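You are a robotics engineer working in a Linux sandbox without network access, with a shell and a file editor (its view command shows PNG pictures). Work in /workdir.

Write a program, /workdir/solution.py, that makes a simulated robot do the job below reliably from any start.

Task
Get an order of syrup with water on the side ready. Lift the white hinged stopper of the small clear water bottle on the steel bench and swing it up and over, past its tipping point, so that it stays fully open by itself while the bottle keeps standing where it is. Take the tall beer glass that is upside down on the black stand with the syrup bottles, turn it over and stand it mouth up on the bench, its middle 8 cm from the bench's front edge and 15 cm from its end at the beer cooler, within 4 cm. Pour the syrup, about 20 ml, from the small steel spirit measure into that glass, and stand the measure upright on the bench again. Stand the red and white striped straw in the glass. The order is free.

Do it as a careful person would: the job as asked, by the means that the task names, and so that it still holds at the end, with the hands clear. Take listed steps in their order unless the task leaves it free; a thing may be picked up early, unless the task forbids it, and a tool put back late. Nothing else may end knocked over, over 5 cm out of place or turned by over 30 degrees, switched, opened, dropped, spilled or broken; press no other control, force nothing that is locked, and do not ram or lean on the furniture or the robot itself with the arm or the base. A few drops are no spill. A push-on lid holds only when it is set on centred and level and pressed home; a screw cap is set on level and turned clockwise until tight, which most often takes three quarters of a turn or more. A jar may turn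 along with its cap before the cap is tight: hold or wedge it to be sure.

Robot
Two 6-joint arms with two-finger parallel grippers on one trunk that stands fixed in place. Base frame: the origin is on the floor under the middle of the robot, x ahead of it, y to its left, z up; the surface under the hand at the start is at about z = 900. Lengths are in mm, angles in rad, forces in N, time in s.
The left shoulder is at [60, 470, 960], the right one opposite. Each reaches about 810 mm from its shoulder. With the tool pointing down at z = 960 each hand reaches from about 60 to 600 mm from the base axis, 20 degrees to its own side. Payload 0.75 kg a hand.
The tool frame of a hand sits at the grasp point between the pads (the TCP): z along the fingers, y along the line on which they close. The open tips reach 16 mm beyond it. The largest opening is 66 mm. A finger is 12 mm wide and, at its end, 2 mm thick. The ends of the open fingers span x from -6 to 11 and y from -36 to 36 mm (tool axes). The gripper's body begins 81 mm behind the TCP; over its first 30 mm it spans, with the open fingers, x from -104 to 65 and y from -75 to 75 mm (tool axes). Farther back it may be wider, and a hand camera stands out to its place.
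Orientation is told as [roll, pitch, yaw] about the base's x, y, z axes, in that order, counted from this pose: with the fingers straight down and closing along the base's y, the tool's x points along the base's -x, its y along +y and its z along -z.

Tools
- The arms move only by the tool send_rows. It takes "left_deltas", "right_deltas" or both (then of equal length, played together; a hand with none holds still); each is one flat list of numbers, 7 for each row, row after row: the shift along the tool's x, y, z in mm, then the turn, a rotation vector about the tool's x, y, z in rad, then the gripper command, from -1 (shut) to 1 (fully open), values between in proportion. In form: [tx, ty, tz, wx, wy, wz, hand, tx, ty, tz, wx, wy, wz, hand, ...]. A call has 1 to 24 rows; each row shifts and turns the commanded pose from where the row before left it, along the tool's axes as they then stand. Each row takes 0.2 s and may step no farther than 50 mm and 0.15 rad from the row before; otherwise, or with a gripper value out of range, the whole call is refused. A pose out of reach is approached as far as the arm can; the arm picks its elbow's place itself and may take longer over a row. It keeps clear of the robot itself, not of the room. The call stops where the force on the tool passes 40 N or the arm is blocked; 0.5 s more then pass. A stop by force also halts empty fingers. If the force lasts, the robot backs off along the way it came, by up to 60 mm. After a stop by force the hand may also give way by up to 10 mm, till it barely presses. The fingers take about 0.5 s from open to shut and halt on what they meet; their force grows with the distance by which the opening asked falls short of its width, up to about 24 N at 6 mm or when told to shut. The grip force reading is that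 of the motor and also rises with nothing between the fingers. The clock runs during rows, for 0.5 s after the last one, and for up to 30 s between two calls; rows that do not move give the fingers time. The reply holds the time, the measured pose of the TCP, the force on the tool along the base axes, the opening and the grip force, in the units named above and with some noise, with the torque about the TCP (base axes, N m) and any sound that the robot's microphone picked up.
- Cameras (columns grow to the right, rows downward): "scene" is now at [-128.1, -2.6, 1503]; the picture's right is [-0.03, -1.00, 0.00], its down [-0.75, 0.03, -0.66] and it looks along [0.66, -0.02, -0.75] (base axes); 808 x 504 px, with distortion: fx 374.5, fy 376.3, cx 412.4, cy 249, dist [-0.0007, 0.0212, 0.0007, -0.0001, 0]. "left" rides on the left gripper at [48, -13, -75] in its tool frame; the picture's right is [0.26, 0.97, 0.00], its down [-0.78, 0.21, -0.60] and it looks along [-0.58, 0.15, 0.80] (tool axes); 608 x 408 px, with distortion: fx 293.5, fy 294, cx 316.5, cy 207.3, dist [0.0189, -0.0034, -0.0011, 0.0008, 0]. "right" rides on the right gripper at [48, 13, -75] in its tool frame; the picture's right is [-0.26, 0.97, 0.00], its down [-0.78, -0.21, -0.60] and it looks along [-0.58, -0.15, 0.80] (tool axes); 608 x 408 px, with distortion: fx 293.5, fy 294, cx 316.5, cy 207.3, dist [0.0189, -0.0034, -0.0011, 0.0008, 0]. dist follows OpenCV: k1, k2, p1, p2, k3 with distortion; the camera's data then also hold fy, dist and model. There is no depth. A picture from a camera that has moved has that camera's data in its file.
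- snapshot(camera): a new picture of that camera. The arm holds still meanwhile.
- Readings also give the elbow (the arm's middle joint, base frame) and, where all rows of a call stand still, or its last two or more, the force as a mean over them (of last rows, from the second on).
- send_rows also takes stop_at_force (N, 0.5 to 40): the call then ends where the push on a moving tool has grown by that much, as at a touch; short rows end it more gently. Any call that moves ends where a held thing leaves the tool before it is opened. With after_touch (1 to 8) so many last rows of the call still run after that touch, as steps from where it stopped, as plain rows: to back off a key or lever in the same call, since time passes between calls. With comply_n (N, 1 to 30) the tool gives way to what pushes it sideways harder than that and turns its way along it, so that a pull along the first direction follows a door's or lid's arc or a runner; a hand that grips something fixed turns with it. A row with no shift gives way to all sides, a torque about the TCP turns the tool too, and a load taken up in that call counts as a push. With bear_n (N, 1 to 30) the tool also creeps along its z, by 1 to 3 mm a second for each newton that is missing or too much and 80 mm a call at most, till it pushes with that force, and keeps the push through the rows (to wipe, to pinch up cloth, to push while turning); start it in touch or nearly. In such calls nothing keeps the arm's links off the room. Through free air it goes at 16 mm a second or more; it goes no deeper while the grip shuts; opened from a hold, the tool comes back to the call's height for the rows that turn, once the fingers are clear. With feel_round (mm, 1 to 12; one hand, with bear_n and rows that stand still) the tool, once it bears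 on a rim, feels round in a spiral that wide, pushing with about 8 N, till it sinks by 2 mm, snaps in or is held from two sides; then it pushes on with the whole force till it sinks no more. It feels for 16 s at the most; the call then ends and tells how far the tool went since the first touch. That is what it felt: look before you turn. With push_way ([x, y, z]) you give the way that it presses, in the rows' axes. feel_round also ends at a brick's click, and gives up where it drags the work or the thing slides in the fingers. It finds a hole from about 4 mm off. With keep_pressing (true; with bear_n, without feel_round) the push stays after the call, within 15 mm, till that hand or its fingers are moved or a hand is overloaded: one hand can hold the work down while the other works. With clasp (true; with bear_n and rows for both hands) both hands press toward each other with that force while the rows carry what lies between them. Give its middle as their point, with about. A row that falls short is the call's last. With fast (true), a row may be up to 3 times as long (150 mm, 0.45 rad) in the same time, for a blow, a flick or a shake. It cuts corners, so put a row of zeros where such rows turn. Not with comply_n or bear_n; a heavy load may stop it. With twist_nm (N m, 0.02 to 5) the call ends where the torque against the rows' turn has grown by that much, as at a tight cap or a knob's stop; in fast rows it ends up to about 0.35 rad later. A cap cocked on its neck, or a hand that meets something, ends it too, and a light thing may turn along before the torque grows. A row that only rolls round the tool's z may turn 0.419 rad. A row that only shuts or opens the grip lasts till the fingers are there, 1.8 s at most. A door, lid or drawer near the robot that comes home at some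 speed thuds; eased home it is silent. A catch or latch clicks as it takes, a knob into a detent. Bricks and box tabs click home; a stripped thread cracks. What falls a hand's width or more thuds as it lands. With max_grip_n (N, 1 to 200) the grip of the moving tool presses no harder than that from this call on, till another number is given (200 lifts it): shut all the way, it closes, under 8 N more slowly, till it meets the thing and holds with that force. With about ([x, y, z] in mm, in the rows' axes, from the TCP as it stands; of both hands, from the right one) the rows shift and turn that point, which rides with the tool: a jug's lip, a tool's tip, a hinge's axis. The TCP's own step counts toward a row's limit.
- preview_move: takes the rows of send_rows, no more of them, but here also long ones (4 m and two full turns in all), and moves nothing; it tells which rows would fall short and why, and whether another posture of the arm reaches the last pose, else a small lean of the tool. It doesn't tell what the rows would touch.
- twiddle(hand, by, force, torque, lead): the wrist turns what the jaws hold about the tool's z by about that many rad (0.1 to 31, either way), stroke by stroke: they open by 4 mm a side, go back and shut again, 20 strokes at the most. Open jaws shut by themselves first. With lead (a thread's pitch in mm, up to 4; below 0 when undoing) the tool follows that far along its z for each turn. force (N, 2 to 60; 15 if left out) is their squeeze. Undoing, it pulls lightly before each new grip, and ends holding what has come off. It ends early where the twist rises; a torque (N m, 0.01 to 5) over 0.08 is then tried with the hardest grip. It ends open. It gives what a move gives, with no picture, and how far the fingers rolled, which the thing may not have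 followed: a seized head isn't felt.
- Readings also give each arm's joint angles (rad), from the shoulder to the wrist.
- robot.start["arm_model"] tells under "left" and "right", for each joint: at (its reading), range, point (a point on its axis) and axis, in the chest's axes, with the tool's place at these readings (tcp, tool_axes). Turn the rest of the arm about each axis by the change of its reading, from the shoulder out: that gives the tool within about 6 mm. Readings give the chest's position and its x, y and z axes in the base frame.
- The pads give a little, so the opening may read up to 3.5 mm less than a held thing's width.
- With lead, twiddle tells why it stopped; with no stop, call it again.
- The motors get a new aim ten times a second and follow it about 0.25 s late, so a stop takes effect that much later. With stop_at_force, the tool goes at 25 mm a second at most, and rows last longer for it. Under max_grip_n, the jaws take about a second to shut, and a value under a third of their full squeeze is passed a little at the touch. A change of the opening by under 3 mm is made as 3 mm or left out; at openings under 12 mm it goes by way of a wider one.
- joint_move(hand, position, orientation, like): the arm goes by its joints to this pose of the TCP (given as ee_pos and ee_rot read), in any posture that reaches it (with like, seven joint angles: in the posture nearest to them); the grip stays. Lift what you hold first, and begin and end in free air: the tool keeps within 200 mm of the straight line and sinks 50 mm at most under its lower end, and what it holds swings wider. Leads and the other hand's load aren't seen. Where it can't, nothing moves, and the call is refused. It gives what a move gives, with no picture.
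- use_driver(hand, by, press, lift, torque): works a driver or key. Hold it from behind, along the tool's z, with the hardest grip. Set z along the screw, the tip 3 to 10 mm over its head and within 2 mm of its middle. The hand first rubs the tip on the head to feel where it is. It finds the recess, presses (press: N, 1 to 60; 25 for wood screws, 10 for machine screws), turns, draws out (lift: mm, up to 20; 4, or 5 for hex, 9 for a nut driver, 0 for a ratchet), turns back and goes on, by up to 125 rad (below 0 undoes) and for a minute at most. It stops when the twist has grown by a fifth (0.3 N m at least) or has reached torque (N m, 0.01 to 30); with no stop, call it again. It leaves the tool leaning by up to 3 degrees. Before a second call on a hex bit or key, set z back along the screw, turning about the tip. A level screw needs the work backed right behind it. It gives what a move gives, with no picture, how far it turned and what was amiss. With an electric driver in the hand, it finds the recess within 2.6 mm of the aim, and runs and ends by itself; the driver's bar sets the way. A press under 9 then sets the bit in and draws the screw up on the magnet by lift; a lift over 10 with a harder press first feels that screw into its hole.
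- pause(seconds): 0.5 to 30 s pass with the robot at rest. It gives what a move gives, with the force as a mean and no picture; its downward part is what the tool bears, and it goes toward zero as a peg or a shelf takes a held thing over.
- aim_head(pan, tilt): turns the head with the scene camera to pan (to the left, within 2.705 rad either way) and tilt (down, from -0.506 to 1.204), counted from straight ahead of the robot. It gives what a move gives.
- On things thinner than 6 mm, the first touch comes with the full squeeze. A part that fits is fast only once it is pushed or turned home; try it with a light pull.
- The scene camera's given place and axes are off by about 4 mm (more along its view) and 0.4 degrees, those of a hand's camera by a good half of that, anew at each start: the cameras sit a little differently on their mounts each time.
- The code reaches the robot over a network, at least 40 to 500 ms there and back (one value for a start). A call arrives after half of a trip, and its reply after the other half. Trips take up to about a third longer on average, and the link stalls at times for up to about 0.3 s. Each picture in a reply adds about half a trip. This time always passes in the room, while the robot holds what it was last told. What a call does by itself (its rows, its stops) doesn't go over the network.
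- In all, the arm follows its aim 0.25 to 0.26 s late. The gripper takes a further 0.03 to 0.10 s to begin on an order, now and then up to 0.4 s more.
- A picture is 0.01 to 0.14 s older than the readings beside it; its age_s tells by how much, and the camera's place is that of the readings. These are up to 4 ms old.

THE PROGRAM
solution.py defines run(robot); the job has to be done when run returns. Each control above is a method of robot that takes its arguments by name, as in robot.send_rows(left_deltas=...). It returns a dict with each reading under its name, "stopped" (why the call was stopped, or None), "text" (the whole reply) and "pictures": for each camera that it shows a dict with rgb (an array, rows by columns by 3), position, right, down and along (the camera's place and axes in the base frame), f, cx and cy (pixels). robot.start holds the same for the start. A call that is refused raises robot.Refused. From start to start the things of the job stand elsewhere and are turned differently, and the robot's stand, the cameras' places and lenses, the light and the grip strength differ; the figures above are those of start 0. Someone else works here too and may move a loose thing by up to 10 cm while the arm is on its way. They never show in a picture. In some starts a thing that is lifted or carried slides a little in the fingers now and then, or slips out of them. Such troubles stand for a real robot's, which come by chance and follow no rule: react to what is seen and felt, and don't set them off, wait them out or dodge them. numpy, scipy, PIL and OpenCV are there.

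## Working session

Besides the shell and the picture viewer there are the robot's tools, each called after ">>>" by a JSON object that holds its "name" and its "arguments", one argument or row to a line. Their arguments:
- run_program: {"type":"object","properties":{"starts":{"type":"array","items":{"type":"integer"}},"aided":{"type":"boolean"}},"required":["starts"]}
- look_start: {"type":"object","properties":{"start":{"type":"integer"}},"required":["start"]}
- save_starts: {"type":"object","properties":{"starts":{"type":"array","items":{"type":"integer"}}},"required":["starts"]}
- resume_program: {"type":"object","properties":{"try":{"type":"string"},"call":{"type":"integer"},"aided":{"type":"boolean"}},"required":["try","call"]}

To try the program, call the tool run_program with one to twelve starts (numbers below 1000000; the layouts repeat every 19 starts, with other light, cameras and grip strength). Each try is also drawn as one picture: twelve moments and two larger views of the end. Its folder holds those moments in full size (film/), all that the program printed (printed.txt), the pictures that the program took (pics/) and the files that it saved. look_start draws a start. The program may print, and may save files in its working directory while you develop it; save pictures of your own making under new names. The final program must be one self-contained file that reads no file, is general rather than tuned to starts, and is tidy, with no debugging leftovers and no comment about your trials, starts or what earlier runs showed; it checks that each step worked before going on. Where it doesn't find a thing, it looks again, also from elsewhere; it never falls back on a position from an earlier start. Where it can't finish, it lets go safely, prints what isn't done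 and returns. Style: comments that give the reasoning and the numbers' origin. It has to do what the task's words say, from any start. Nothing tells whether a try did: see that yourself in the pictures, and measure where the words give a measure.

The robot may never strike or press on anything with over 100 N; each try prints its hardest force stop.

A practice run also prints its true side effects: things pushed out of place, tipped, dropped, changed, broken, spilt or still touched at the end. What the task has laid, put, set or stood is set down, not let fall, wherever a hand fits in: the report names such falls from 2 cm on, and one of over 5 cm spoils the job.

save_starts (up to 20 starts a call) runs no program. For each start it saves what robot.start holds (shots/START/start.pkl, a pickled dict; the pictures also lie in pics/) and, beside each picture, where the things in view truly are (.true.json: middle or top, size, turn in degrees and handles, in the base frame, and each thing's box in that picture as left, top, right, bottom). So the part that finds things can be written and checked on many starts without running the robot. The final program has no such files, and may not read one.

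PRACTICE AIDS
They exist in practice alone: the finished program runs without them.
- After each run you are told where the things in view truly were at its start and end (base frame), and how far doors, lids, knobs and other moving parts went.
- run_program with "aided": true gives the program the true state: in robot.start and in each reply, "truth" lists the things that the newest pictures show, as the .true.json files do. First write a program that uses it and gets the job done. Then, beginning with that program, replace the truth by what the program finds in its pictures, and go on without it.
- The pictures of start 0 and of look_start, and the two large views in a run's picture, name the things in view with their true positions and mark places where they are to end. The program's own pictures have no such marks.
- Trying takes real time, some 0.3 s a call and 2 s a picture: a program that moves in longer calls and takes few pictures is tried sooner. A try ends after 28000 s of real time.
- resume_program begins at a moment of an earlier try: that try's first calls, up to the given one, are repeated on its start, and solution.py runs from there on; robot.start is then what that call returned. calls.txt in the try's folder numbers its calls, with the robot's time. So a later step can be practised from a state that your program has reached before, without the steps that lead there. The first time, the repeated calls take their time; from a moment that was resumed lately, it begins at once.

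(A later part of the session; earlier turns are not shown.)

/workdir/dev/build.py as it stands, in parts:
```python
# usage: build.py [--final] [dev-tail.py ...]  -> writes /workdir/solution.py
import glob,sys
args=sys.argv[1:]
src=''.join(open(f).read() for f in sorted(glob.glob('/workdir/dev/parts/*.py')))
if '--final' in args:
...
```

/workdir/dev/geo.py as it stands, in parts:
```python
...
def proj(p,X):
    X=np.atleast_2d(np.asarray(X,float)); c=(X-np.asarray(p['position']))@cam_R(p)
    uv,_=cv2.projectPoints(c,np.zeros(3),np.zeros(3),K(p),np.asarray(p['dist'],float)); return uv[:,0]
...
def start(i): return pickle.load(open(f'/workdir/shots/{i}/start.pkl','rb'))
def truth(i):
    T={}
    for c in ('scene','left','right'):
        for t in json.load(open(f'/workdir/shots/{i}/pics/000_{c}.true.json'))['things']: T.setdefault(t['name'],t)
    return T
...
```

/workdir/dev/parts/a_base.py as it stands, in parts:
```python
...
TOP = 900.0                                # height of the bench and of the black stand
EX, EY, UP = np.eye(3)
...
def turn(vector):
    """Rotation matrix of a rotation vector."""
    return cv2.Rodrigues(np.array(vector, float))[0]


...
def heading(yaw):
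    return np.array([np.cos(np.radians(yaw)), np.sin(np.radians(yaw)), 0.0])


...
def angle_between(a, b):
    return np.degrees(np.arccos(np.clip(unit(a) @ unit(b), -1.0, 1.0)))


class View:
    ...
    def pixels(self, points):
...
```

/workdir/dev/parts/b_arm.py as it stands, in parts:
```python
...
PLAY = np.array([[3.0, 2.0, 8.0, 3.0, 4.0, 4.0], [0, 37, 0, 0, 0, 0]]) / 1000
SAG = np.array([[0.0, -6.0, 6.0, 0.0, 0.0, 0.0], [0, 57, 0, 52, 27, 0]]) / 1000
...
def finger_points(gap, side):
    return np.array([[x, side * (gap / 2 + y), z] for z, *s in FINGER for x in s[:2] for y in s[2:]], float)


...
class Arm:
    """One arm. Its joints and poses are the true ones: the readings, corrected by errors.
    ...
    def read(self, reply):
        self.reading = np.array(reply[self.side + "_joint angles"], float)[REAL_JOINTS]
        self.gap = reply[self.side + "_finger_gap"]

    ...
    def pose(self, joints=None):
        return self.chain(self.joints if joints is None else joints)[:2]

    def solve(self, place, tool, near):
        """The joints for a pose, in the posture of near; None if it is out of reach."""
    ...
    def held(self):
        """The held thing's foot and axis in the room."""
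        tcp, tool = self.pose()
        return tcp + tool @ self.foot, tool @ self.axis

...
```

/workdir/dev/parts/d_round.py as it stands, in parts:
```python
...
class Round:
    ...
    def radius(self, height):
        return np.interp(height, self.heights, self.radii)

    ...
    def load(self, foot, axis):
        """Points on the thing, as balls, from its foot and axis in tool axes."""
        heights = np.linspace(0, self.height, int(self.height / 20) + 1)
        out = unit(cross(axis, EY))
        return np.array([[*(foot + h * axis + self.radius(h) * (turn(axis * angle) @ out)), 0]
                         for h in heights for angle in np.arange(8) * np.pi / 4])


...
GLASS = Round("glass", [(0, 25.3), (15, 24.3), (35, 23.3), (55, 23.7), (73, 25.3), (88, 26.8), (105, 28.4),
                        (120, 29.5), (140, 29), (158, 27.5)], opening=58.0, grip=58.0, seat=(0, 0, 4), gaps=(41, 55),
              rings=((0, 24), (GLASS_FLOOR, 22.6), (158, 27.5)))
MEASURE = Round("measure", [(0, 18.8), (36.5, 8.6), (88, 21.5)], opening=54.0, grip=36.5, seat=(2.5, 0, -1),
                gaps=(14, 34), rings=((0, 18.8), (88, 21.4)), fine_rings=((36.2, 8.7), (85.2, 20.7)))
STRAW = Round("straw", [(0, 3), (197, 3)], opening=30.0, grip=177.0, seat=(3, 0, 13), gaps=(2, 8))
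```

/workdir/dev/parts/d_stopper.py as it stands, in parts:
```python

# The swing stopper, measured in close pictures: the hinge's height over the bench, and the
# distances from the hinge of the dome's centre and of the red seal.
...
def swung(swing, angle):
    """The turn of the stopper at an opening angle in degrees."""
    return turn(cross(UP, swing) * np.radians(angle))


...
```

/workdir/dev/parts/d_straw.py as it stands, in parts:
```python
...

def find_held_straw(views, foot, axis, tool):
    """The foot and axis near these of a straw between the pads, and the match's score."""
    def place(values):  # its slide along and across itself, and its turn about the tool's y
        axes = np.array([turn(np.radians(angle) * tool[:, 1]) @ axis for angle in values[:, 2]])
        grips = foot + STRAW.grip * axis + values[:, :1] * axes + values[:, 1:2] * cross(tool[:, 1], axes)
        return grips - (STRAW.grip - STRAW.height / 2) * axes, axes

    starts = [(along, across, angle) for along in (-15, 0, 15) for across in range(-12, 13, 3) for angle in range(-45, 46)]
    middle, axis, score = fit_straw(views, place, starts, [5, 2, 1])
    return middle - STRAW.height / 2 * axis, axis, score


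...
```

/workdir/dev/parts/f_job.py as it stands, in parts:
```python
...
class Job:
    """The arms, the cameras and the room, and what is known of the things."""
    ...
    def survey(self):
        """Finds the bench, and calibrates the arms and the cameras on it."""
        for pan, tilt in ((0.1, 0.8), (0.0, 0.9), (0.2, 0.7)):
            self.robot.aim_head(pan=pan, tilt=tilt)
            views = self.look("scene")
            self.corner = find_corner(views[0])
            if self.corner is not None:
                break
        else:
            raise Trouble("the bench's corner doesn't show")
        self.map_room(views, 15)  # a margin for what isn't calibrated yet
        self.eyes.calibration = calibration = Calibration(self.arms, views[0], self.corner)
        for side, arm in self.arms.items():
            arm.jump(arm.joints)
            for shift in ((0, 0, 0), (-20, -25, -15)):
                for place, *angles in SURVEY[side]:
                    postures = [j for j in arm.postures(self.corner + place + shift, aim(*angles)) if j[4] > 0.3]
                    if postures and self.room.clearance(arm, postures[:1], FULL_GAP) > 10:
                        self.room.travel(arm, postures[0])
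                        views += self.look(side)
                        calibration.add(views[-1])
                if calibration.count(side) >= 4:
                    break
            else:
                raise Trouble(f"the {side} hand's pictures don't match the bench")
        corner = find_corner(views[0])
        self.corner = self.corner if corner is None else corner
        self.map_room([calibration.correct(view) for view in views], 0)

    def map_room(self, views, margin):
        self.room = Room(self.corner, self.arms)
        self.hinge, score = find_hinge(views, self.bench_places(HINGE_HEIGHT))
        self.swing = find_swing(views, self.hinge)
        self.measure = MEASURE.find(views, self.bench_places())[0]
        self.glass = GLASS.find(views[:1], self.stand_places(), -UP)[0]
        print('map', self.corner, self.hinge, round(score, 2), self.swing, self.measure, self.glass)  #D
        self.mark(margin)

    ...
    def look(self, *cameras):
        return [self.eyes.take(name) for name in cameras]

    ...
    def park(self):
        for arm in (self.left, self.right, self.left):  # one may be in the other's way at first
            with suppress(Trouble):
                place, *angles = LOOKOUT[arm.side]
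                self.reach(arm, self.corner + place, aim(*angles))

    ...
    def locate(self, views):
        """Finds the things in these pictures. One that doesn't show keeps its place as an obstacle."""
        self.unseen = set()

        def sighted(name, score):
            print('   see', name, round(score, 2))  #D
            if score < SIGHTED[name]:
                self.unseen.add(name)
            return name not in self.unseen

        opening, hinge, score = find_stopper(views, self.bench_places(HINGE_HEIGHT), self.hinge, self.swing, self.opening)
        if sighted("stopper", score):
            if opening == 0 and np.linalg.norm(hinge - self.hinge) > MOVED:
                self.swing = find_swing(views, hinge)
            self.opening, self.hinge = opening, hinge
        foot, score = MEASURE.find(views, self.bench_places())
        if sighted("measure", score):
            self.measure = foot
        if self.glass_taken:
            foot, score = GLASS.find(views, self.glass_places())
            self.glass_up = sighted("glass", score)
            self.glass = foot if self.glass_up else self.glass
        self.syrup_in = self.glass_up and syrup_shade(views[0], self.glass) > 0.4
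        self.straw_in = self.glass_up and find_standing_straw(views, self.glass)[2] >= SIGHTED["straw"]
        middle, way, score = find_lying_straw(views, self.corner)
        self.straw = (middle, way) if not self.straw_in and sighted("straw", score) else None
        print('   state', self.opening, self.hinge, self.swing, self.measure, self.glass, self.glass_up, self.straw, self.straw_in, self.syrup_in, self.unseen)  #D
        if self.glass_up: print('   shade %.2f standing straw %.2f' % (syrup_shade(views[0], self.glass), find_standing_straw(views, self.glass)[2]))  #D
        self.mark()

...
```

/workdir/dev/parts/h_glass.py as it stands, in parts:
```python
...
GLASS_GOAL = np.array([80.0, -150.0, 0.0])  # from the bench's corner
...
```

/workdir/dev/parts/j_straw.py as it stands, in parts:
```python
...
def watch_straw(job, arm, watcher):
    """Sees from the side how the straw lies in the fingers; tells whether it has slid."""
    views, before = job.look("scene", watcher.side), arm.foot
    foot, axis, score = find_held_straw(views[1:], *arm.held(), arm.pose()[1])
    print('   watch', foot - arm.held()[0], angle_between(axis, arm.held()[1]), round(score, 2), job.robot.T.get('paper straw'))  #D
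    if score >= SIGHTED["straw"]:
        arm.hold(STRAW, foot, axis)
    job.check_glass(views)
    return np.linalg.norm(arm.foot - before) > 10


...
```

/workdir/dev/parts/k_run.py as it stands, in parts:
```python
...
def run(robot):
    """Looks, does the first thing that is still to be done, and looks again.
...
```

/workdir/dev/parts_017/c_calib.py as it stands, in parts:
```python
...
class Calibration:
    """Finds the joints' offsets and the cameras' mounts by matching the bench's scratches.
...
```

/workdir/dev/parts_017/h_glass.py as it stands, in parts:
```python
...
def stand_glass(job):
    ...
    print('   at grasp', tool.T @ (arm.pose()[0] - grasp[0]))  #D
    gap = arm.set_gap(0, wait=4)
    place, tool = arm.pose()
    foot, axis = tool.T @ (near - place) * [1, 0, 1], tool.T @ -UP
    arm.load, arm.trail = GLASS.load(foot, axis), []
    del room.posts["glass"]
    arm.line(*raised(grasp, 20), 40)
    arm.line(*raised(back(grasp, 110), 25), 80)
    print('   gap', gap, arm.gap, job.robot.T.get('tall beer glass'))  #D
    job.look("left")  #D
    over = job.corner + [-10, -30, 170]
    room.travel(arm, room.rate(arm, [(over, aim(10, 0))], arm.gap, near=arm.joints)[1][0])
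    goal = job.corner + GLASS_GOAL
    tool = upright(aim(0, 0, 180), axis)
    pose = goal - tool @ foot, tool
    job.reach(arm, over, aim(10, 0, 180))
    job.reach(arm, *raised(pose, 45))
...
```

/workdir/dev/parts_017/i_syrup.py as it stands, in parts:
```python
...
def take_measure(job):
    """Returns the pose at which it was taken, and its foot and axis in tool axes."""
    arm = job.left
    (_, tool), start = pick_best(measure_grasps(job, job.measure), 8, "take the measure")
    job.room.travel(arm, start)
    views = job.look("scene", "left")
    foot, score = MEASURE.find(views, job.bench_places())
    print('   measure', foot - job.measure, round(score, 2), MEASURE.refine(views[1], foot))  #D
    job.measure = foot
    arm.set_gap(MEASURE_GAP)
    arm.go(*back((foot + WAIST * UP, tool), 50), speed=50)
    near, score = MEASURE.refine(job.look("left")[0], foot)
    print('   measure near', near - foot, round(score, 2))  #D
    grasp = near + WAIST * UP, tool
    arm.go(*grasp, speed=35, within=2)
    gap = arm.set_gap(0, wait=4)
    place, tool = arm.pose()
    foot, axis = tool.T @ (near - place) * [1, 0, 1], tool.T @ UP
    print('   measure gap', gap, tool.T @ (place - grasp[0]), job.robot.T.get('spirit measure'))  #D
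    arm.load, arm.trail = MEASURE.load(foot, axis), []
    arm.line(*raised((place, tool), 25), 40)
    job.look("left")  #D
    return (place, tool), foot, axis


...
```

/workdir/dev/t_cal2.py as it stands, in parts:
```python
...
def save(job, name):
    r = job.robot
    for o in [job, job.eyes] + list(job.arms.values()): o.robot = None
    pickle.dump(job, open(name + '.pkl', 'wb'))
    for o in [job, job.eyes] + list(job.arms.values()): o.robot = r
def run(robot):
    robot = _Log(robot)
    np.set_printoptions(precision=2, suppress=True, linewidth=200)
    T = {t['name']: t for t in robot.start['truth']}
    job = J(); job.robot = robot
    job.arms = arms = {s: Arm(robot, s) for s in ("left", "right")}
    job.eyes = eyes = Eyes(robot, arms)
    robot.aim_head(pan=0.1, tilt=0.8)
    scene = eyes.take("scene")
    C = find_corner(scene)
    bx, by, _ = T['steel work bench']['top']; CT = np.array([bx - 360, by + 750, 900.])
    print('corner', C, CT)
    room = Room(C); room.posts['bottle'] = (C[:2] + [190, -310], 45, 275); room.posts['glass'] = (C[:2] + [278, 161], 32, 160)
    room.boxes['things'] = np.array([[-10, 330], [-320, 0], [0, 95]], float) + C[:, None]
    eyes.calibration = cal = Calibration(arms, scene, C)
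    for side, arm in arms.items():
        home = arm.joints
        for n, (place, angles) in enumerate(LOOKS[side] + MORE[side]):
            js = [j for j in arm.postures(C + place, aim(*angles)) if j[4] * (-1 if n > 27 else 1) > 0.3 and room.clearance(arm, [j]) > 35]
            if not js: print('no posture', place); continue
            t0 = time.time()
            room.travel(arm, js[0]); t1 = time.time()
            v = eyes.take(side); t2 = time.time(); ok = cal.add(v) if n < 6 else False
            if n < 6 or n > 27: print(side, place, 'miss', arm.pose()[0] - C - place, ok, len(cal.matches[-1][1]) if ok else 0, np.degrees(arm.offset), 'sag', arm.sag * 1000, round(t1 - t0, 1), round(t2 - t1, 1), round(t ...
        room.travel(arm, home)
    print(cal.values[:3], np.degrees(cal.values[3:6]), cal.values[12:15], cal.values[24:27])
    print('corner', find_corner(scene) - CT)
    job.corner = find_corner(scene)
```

```bash
cd /workdir/dev; cat > kin.py <<'E'
# offline kinematic stand-in: finders are replaced by the truth of a small world
import glob,pickle,sys,time,traceback
src=''.join(open(f).read() for f in sorted(glob.glob('/workdir/dev/parts/*.py')))
exec(compile(src,'solution','exec'))
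from geo import start,truth
np.set_printoptions(precision=2,suppress=True,linewidth=200)
SAG[:]=0; PLAY[:]=0
def corner_of(i):
    bx,by,_=truth(i%19)['steel work bench']['top']; return np.array([bx-360,by+750,900.])
def _save(job): pass
def _Log(r): return r
class Kin:
    Refused=RuntimeError
    def __init__(s,i):
        s.start=start(i); s.T=truth(i); s.A={k:Arm(s,k) for k in('left','right')}; s.q={k:a.reading.copy() for k,a in s.A.items()}
        s.gap={k:66. for k in s.A}; s.t=0; s.calls=0; s.held={}; s.hook=None; s.full=False; s.worst={}; s.pics=0; s.tag=''; s.last=s.reply()
    def reply(s):
        r={'stopped':None,'time_s':s.t}
        for k in s.A: r[k+'_joint angles']=np.insert(s.q[k],2,0); r[k+'_finger_gap']=s.gap[k]; r[k+'_force']=[0,0,0]
        s.calls+=1; s.t+=0.9; s.last=r; return r
    def aim_head(s,**k): return s.reply()
    def pause(s,seconds): s.t+=seconds; return s.reply()
    def carry(s,k):
        p,t=s.A[k].pose(s.q[k])
        if k in s.held:
            th,f,a=s.held[k]; s.W[th.name]=p+t@f,t@a
            if th is MEASURE and (t@a)[2]<0: s.W['poured']=np.linalg.norm((p+t@(f+88*a)-s.W['glass'][0])[:2])<35
        if k=='right' and s.gap[k]==0:
            d=p-s.W['hinge']
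            if np.linalg.norm(d)<60: s.W['opening']=min(125,max(s.W['opening'],np.degrees(np.arctan2(-d[0],d[2]))+20))
        if s.hook: s.hook(s,k,p,t)
    def lowest(s,k,p,t):
        low=(p+np.vstack([finger_points(s.gap[k],1),finger_points(s.gap[k],-1)])@t.T)
        if k in s.held:
            th,f,a=s.held[k]; low=np.vstack([low,p+th.load(f,a)[:,:3]@t.T])
        return low[:,2].min()
    def send_rows(s,left_deltas=None,right_deltas=None,**o):
        k='left' if left_deltas else 'right'; a=s.A[k]; p,t=a.pose(s.cmd.get(k,s.q[k]))
        rows=np.reshape(left_deltas or right_deltas,(-1,7)); assert len(rows)<=24
        for r in rows:
            assert np.linalg.norm(r[:3])<=50 and np.linalg.norm(r[3:6])<=.15
            p=p+t@r[:3]; t=t@turn(r[3:6]); q=a.solve(p,t,s.q[k]); assert q is not None; s.cmd[k]=q; s.t+=.2
            up=max(0,TOP-s.lowest(k,p,t)); s.q[k]=a.solve(p+up*UP,t,q) if up else q
            if r[6]>-1:
                s.gap[k]=(r[6]+1)*33
                if k in s.held:
                    th=s.held.pop(k)[0]; f,ax=s.W[th.name]; print('      [released %s at'%th.name,f-s.C,'tilt %.0f]'%angle_between(ax,UP))
                    if th is not STRAW: s.W[th.name]=(np.r_[f[:2],TOP],UP) if ax[2]>0 else (np.r_[f[:2],TOP+th.height],-UP)
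            elif k not in s.held and s.gap[k]>0 and s.gap[k]!=45:
                s.gap[k]=45 if np.linalg.norm(p-s.W['hinge']+22*UP)<10 else 0
                for th,w in ((GLASS,47),(MEASURE,23),(STRAW,5)):
                    f,ax=s.W[th.name]
                    if np.linalg.norm(f+th.grip*ax-p-t@th.seat)<10: s.held[k]=th,t.T@(f-p),t.T@ax; s.gap[k]=w
            s.carry(k)
        return s.reply()
    def joint_move(s,hand,position,orientation,like):
        s.cmd[hand]=s.q[hand]=np.delete(like,2); s.t+=1.2; s.carry(hand); return s.reply()
    def snapshot(s,camera):
        p=dict(s.start['pictures'][camera]); s.t+=.5; s.calls+=1; s.pics+=1
        if not s.full: p['rgb']=p['rgb'][::8,::8].copy()
        if camera!='scene':
            a=s.A[camera]; c,t=a.pose(s.q[camera]); p['position']=c+t@a.mount_place; p['right'],p['down'],p['along']=(t@a.mount_axes).T
        return {'pictures':{camera:p}}
def setup(i):
    rob=Kin(i); T=rob.T; C=rob.C=corner_of(i); G=globals(); rob.cmd={}
    way=heading(T['paper straw']['yaw'])
    W=rob.W=dict(measure=(np.r_[T['spirit measure']['centre'][:2],900.],UP),glass=(np.r_[T['tall beer glass']['centre'][:2],1058.],-UP),
       straw=(np.array(T['paper straw']['centre'],float)-98.5*way,way),hinge=np.array(T['swing stopper']['pivot'],float),opening=0.,poured=False)
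    G['find_corner']=lambda v:C
    G['find_hinge']=lambda v,c,a=UP:(W['hinge'],.7); G['find_swing']=lambda v,h:-EX; G['find_stopper']=lambda *a:(W['opening'],W['hinge'],.7)
    for th in (GLASS,MEASURE):
        th.find=lambda v,f,a=UP,n=th.name:(W[n][0],.7 if W[n][1]@a>.9 and np.linalg.norm(f-W[n][0],axis=1).min()<6 else .1)
        th.spot=lambda v,f,a,n=th.name:W[n][0]
        th.in_hand=lambda *a,n=th.name:W[n]
    def lying(v,c):
        f,a=W['straw']
        if abs(a[2])<.1 and abs(f[2]-903)<5: return f+98.5*a,a.copy(),.9
        return f,EX,.2
    G['find_lying_straw']=lying
    G['find_held_straw']=lambda *a:(*W['straw'],.9)
    G['find_standing_straw']=lambda v,g:(g,UP,.9 if W['straw'][1][2]>.8 and np.linalg.norm(W['straw'][0]-g)<40 else .1)
    G['syrup_shade']=lambda v,g:float(W['poured'])
    Calibration.add=lambda s,v:True; Calibration.count=lambda s,n:6
    def take(s,th,f,a,force=200.,old=TAKE):
        old(s,th,f,a,force)
        if th is STRAW: rob.held[s.side]=(th,s.foot,s.axis)
    Arm.take=take
    return rob
TAKE=Arm.take
def slide(rob,k,shift,angle):
    th,f,a=rob.held[k]; g=f+th.grip*a; a=turn(np.radians(angle)*EY)@a; rob.held[k]=th,g+shift-th.grip*a,a; print('      [slid]',th.name,a)
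E
cat > k1.py <<'E'
from kin import *
for i in map(int,sys.argv[1:]):
    rob=setup(i); print('== start',i,rob.C,rob.W['measure'][0]-rob.C); t=time.time()
    run(rob); print('time',round(rob.t),'calls',rob.calls,'pics',rob.pics,'cpu',round(time.time()-t),flush=True)
E
python3 k1.py 0 2>&1 | grep -v -e touch -e "see " | cut -c1-200
```

```text
== start 0 [260. 240. 900.] [ 241. -217.    0.]
map [260. 240. 900.] [ 450.  -70. 1109.] 0.7 [-1. -0. -0.] [501.  23. 900.] [ 538.  401. 1058.]
      travel left 1 30.0 need 1
      travel left 1 30.0 need 30
      travel left 1 30.0 need 30
      travel left 1 30.0 need 30
      travel left 1 30.0 need 30
      travel left 1 30.0 need 30
      travel right 1 30.0 need 30
      travel right 1 30.0 need 30
      travel right 1 30.0 need 30
      travel right 1 30.0 need 30
      travel right 1 30.0 need 30
map [260. 240. 900.] [ 450.  -70. 1109.] 0.7 [-1. -0. -0.] [501.  23. 900.] [ 538.  401. 1058.]
      travel left 1 30.0 need 30
      travel right 1 30.0 need 30
   state 0.0 [ 450.  -70. 1109.] [-1. -0. -0.] [501.  23. 900.] [ 538.  401. 1058.] False (array([313., -32., 903.]), array([ 0.86, -0.52,  0.  ])) False False set()
STEP open_stopper 91.00000000000057
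   plan push the stopper merit 30.0
   plan hold the bottle merit 28.4
      travel left 1 30.0 need 30
      travel right 3 30.0 need 30
   hinge [0. 0. 0.] 0.7
   hinge [0. 0. 0.] 0.7
      travel left 1 30.0 need 26
      travel right 1 30.0 need 30
   state 125 [ 450.  -70. 1109.] [-1. -0. -0.] [501.  23. 900.] [ 538.  401. 1058.] False (array([313., -32., 903.]), array([ 0.86, -0.52,  0.  ])) False False set()
STEP stand_glass 177.799999999999
   freedom 0.0
   plan take the measure merit 11.5
      travel left 1 30.0 need 29
   took measure 23 [ 0.  0. -0.]
   plan stand the measure on the bench merit 12.0
   stand at [185. -85.   0.] -20
   down False [-0.01 -0.01  0.  ] 0.0011435197657529233
      [released measure at [184.99 -85.01   0.  ] tilt 0]
      travel left 3 30.0 need 30
   first look [0. 0. 0.] 0.7
   plan take the glass merit 5.7
   glass yaw 50.0
      travel left 1 30.0 need 18
   took glass 47 [0. 0. 0.]
      travel left 3 30.0 need 14
      travel left 1 30.0 need 30
   plan stand the glass on the bench merit 19.1
   stand at [  80. -150.    0.] 15
   down False [-0.01  0.02  0.  ] 0.0009645129665521331
      [released glass at [  79.99 -149.97    0.  ] tilt 0]
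      travel left 3 30.0 need 16
   state 125 [ 450.  -70. 1109.] [-1. -0. -0.] [444.99 154.99 900.  ] [339.99  90.03 900.  ] True (array([313., -32., 903.]), array([ 0.86, -0.52,  0.  ])) False False set()
   shade 0.00 standing straw 0.10
STEP pour_syrup 285.99999999999534
   plan take the measure merit 30.0
      travel left 2 30.0 need 29
   took measure 23 [-0.   -0.01  0.01]
   plan pour merit 13.4
   pour -90 -45
   check glass [0. 0. 0.] 0.7 0.7
   plan stand the measure on the bench merit 22.4
   stand at [184.99 -85.01   0.  ] -90.00020541506542
   down False [-0.03 -0.    0.  ] 0.002955070806979239
      [released measure at [184.97 -85.01   0.  ] tilt 0]
      travel left 3 30.0 need 21
   state 125 [ 450.  -70. 1109.] [-1. -0. -0.] [444.97 154.99 900.  ] [339.99  90.03 900.  ] True (array([313., -32., 903.]), array([ 0.86, -0.52,  0.  ])) False True set()
   shade 1.00 standing straw 0.10
STEP stand_straw 369.0999999999918
   plan take the straw merit 17.9
   straw plan right [-0.86  0.52 -0.  ] 15
      travel right 1 30.0 need 17
   straw again [0. 0. 0.] [ 0.86 -0.52  0.  ] 0.9
Breaking off stand_straw: the fingers shut to 0 mm, so not on the straw.
      travel right 1 30.0 need 26
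   state 125 [ 450.  -70. 1109.] [-1. -0. -0.] [444.97 154.99 900.  ] [339.99  90.03 900.  ] True (array([313., -32., 903.]), array([ 0.86, -0.52,  0.  ])) False True set()
   shade 1.00 standing straw 0.10
STEP stand_straw 413.4999999999898
   plan take the straw merit 17.9
   straw plan right [-0.86  0.52 -0.  ] 15
      travel right 1 30.0 need 17
   straw again [0. 0. 0.] [ 0.86 -0.52  0.  ] 0.9
Breaking off stand_straw: the fingers shut to 0 mm, so not on the straw.
      travel right 1 30.0 need 26
   state 125 [ 450.  -70. 1109.] [-1. -0. -0.] [444.97 154.99 900.  ] [339.99  90.03 900.  ] True (array([313., -32., 903.]), array([ 0.86, -0.52,  0.  ])) False True set()
   shade 1.00 standing straw 0.10
STEP stand_straw 457.89999999998787
   plan take the straw merit 17.9
   straw plan right [-0.86  0.52 -0.  ] 15
      travel right 1 30.0 need 17
   straw again [0. 0. 0.] [ 0.86 -0.52  0.  ] 0.9
Breaking off stand_straw: the fingers shut to 0 mm, so not on the straw.
      travel right 1 30.0 need 26
   state 125 [ 450.  -70. 1109.] [-1. -0. -0.] [444.97 154.99 900.  ] [339.99  90.03 900.  ] True (array([313., -32., 903.]), array([ 0.86, -0.52,  0.  ])) False True set()
   shade 1.00 standing straw 0.10
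STEP stand_straw 502.2999999999859
   plan take the straw merit 17.9
   straw plan right [-0.86  0.52 -0.  ] 15
      travel right 1 30.0 need 17
   straw again [0. 0. 0.] [ 0.86 -0.52  0.  ] 0.9
Breaking off stand_straw: the fingers shut to 0 mm, so not on the straw.
      travel right 1 30.0 need 26
   state 125 [ 450.  -70. 1109.] [-1. -0. -0.] [444.97 154.99 900.  ] [339.99  90.03 900.  ] True (array([313., -32., 903.]), array([ 0.86, -0.52,  0.  ])) False True set()
   shade 1.00 standing straw 0.10
STEP stand_straw 546.6999999999902
   plan take the straw merit 17.9
   straw plan right [-0.86  0.52 -0.  ] 15
      travel right 1 30.0 need 17
   straw again [0. 0. 0.] [ 0.86 -0.52  0.  ] 0.9
Breaking off stand_straw: the fingers shut to 0 mm, so not on the straw.
      travel right 1 30.0 need 26
   state 125 [ 450.  -70. 1109.] [-1. -0. -0.] [444.97 154.99 900.  ] [339.99  90.03 900.  ] True (array([313., -32., 903.]), array([ 0.86, -0.52,  0.  ])) False True set()
   shade 1.00 standing straw 0.10
Not done: the straw stands in the glass.
time 593 calls 267 pics 73 cpu 21
```

```bash
cd /workdir/dev; python3 - <<'E'
s=open('kin.py').read()
s=s.replace("""                    f,ax=s.W[th.name]
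                    if np.linalg.norm(f+th.grip""","""                    f,ax=s.W[th.name]
                    if th is STRAW and ax@t[:,0]<0: f,ax=f+197*ax,-ax
                    if np.linalg.norm(f+th.grip""")
open('kin.py','w').write(s)
E
cat > k2.py <<'E'
# visibility from the lookouts
from kin import *
from PIL import Image
seen={}
for i in range(19): seen.setdefault(tuple(corner_of(i)),i)
rows=[]
for c,i in seen.items():
    rob=setup(i); job=Job(rob); job.survey(); job.park(); rob.full=True; V=job.look('scene','left','right'); C=rob.C
    ims=[]
    for v in V:
        im=np.dstack([v.free*150+40]*3).astype(np.uint8)
        def line(P,col):
            P=np.array(P,float); 
            if ((P-v.place)@v.axes[:,2]).min()>10: cv2.polylines(im,[np.rint(v.pixels(P)).astype(np.int32)],False,col,1)
        line([C+[x,y,0] for x,y in [(0,y) for y in range(-700,1,20)]+[(x,0) for x in range(0,401,20)]],(0,0,0))
        for th,f in [(GLASS,C+GLASS_GOAL)]+[(MEASURE,C+[x,y,0]) for x,y in ((78,-240),(241,-217),(241,-79),(185,-85),(40,-60),(130,-230))]:
            for h in (0,th.height): line([f+h*UP+th.radius(h)*heading(y) for y in range(0,361,20)],(0,0,255) if th is GLASS else (255,0,0))
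            line([f,f+th.height*UP],(0,0,255) if th is GLASS else (255,0,0))
        H=rob.W['hinge']; line([H*[1,1,0]+TOP*UP,H,H+42*UP],(0,160,0)); line([H,H+42*swung(-EX,125)@UP],(0,160,0))
        for j in range(19):
            T=truth(j)['paper straw']; m=np.array(T['centre'])-corner_of(j)+C; w=heading(T['yaw']); line([m-98*w,m+98*w],(255,0,255))
        ims.append(cv2.resize(im,(600,400)))
    rows.append(np.hstack(ims)); print(c,job.left.joints,job.right.joints)
Image.fromarray(np.vstack([rows[0],rows[2],rows[-1]])).save('/workdir/pics/a.png')
E
python3 k2.py | grep -v -e travel -e map
```

```text
(np.float64(260.0), np.float64(240.0), np.float64(900.0)) [ 0.84 -0.36  1.57  0.01  1.44 -0.03] [ 1.11 -0.8   2.37 -0.72  0.35 -2.4 ]
(np.float64(260.0), np.float64(290.0), np.float64(900.0)) [ 0.67 -0.46  1.65  0.09  1.47 -0.19] [ 1.24 -0.63  2.28 -1.1   0.4  -1.98]
(np.float64(260.0), np.float64(340.0), np.float64(900.0)) [ 0.44 -0.54  1.71  0.2   1.53 -0.4 ] [ 1.31 -0.45  2.17 -1.27  0.45 -1.78]
(np.float64(310.0), np.float64(340.0), np.float64(900.0)) [ 0.34 -0.4   1.61  0.24  1.51 -0.49] [ 1.11 -0.39  2.12 -1.14  0.25 -1.95]
(np.float64(310.0), np.float64(290.0), np.float64(900.0)) [ 0.54 -0.34  1.55  0.15  1.46 -0.31] [ 0.99 -0.54  2.23 -0.69  0.18 -2.43]
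(np.float64(360.0), np.float64(290.0), np.float64(900.0)) [ 0.45 -0.19  1.42  0.19  1.46 -0.4 ] [ 0.8  -0.43  2.16  0.54  0.13  2.58]
```

View /workdir/pics/a.png

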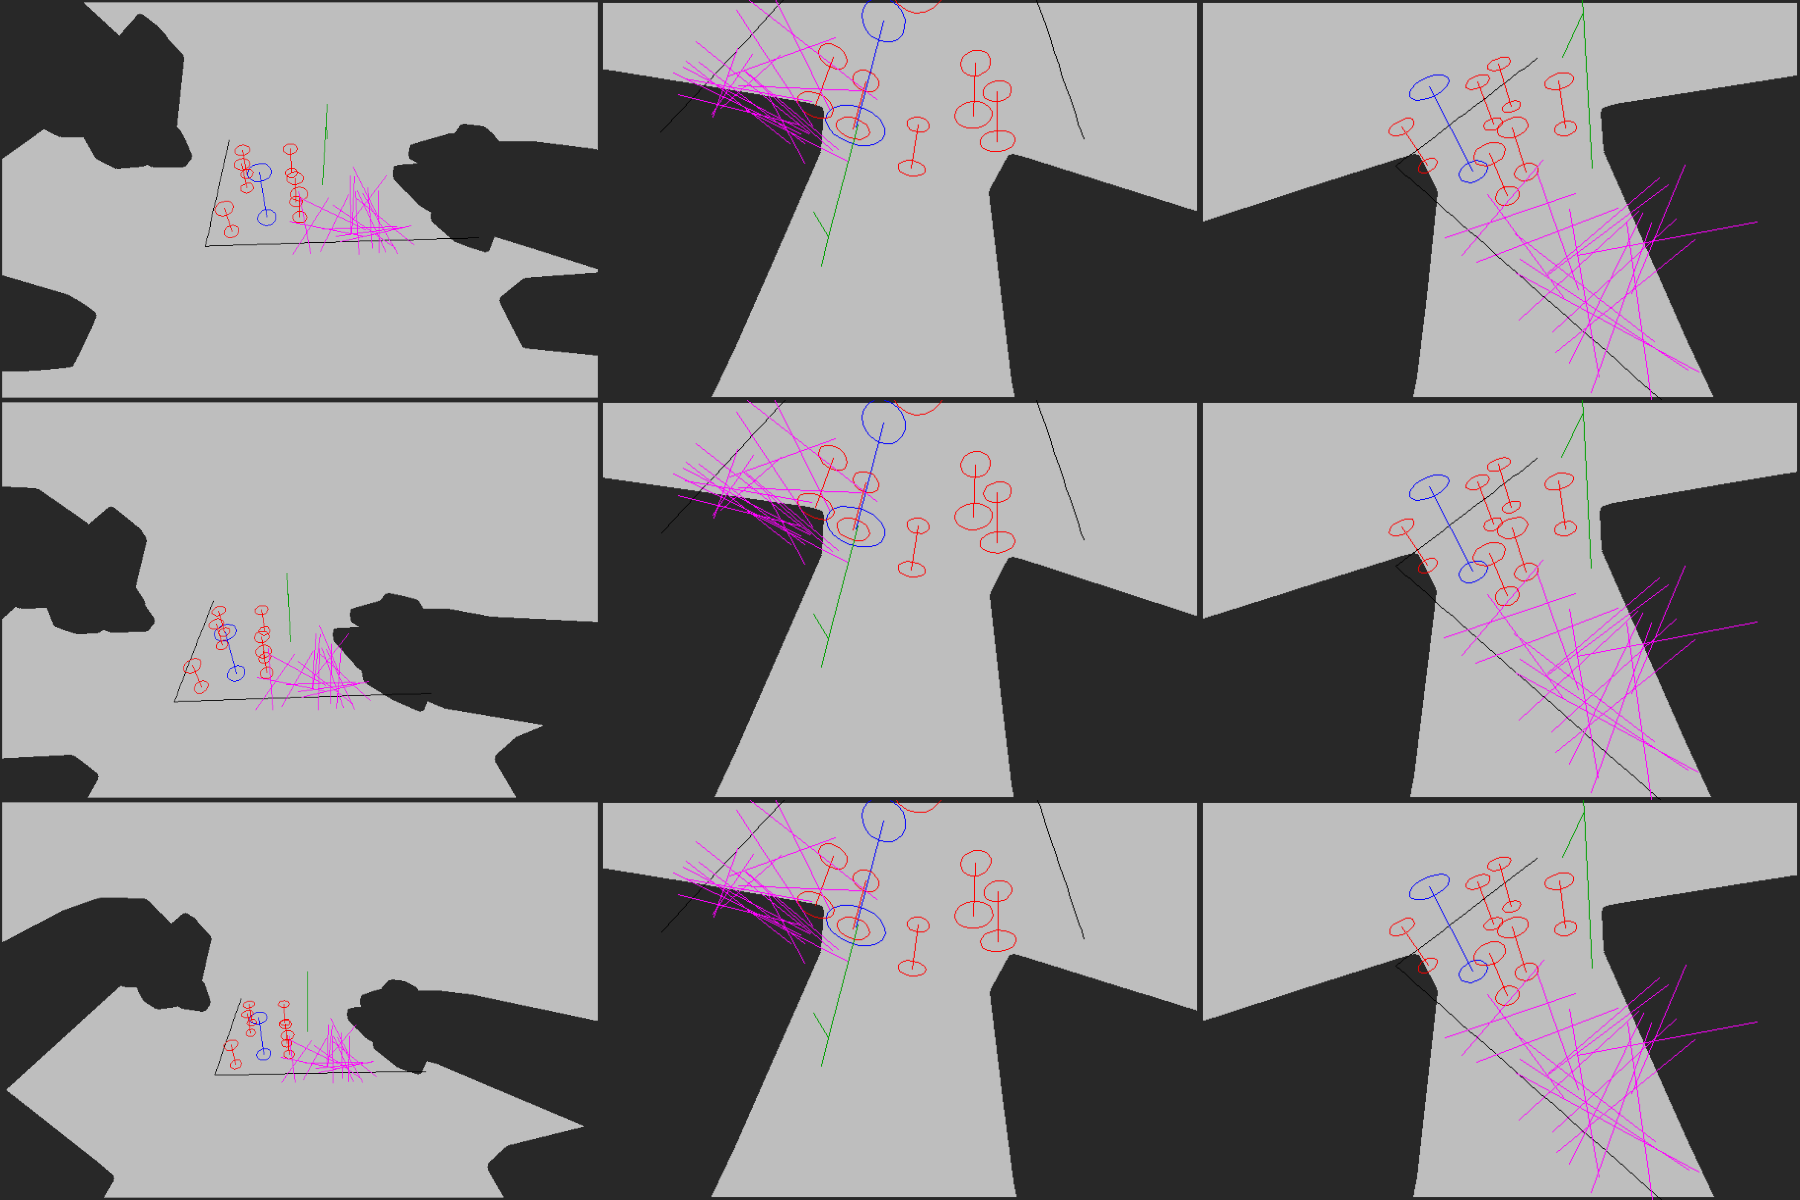

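```bash
cd /workdir/dev; sed -i 's|^LOOKOUT = .*|LOOKOUT = {"left": ((55, -10, 285), -68, 74, 0), "right": ((-10, -470, 250), 55, 55, 0)}|' parts/f_job.py; python3 k2.py | grep -v -e travel -e map
```

```text
(np.float64(260.0), np.float64(240.0), np.float64(900.0)) [ 0.68 -0.12  1.31  0.14  1.71 -0.47] [ 0.87 -0.53  1.89  0.06  1.18 -0.1 ]
(np.float64(260.0), np.float64(290.0), np.float64(900.0)) [ 0.54 -0.22  1.41  0.17  1.73 -0.61] [ 1.01 -0.4   1.79 -0.03  1.14  0.05]
(np.float64(260.0), np.float64(340.0), np.float64(900.0)) [ 0.36 -0.29  1.47  0.21  1.76 -0.77] [ 1.1  -0.26  1.67 -0.09  1.13  0.16]
(np.float64(310.0), np.float64(340.0), np.float64(900.0)) [ 0.3  -0.13  1.32  0.22  1.77 -0.82] [ 0.95 -0.18  1.59  0.    1.12 -0.01]
(np.float64(310.0), np.float64(290.0), np.float64(900.0)) [ 0.45 -0.07  1.25  0.19  1.75 -0.68] [ 0.84 -0.31  1.71  0.07  1.13 -0.13]
(np.float64(360.0), np.float64(290.0), np.float64(900.0)) [ 0.39  0.1   1.04  0.2   1.8  -0.73] [ 0.72 -0.19  1.6   0.15  1.14 -0.26]
```

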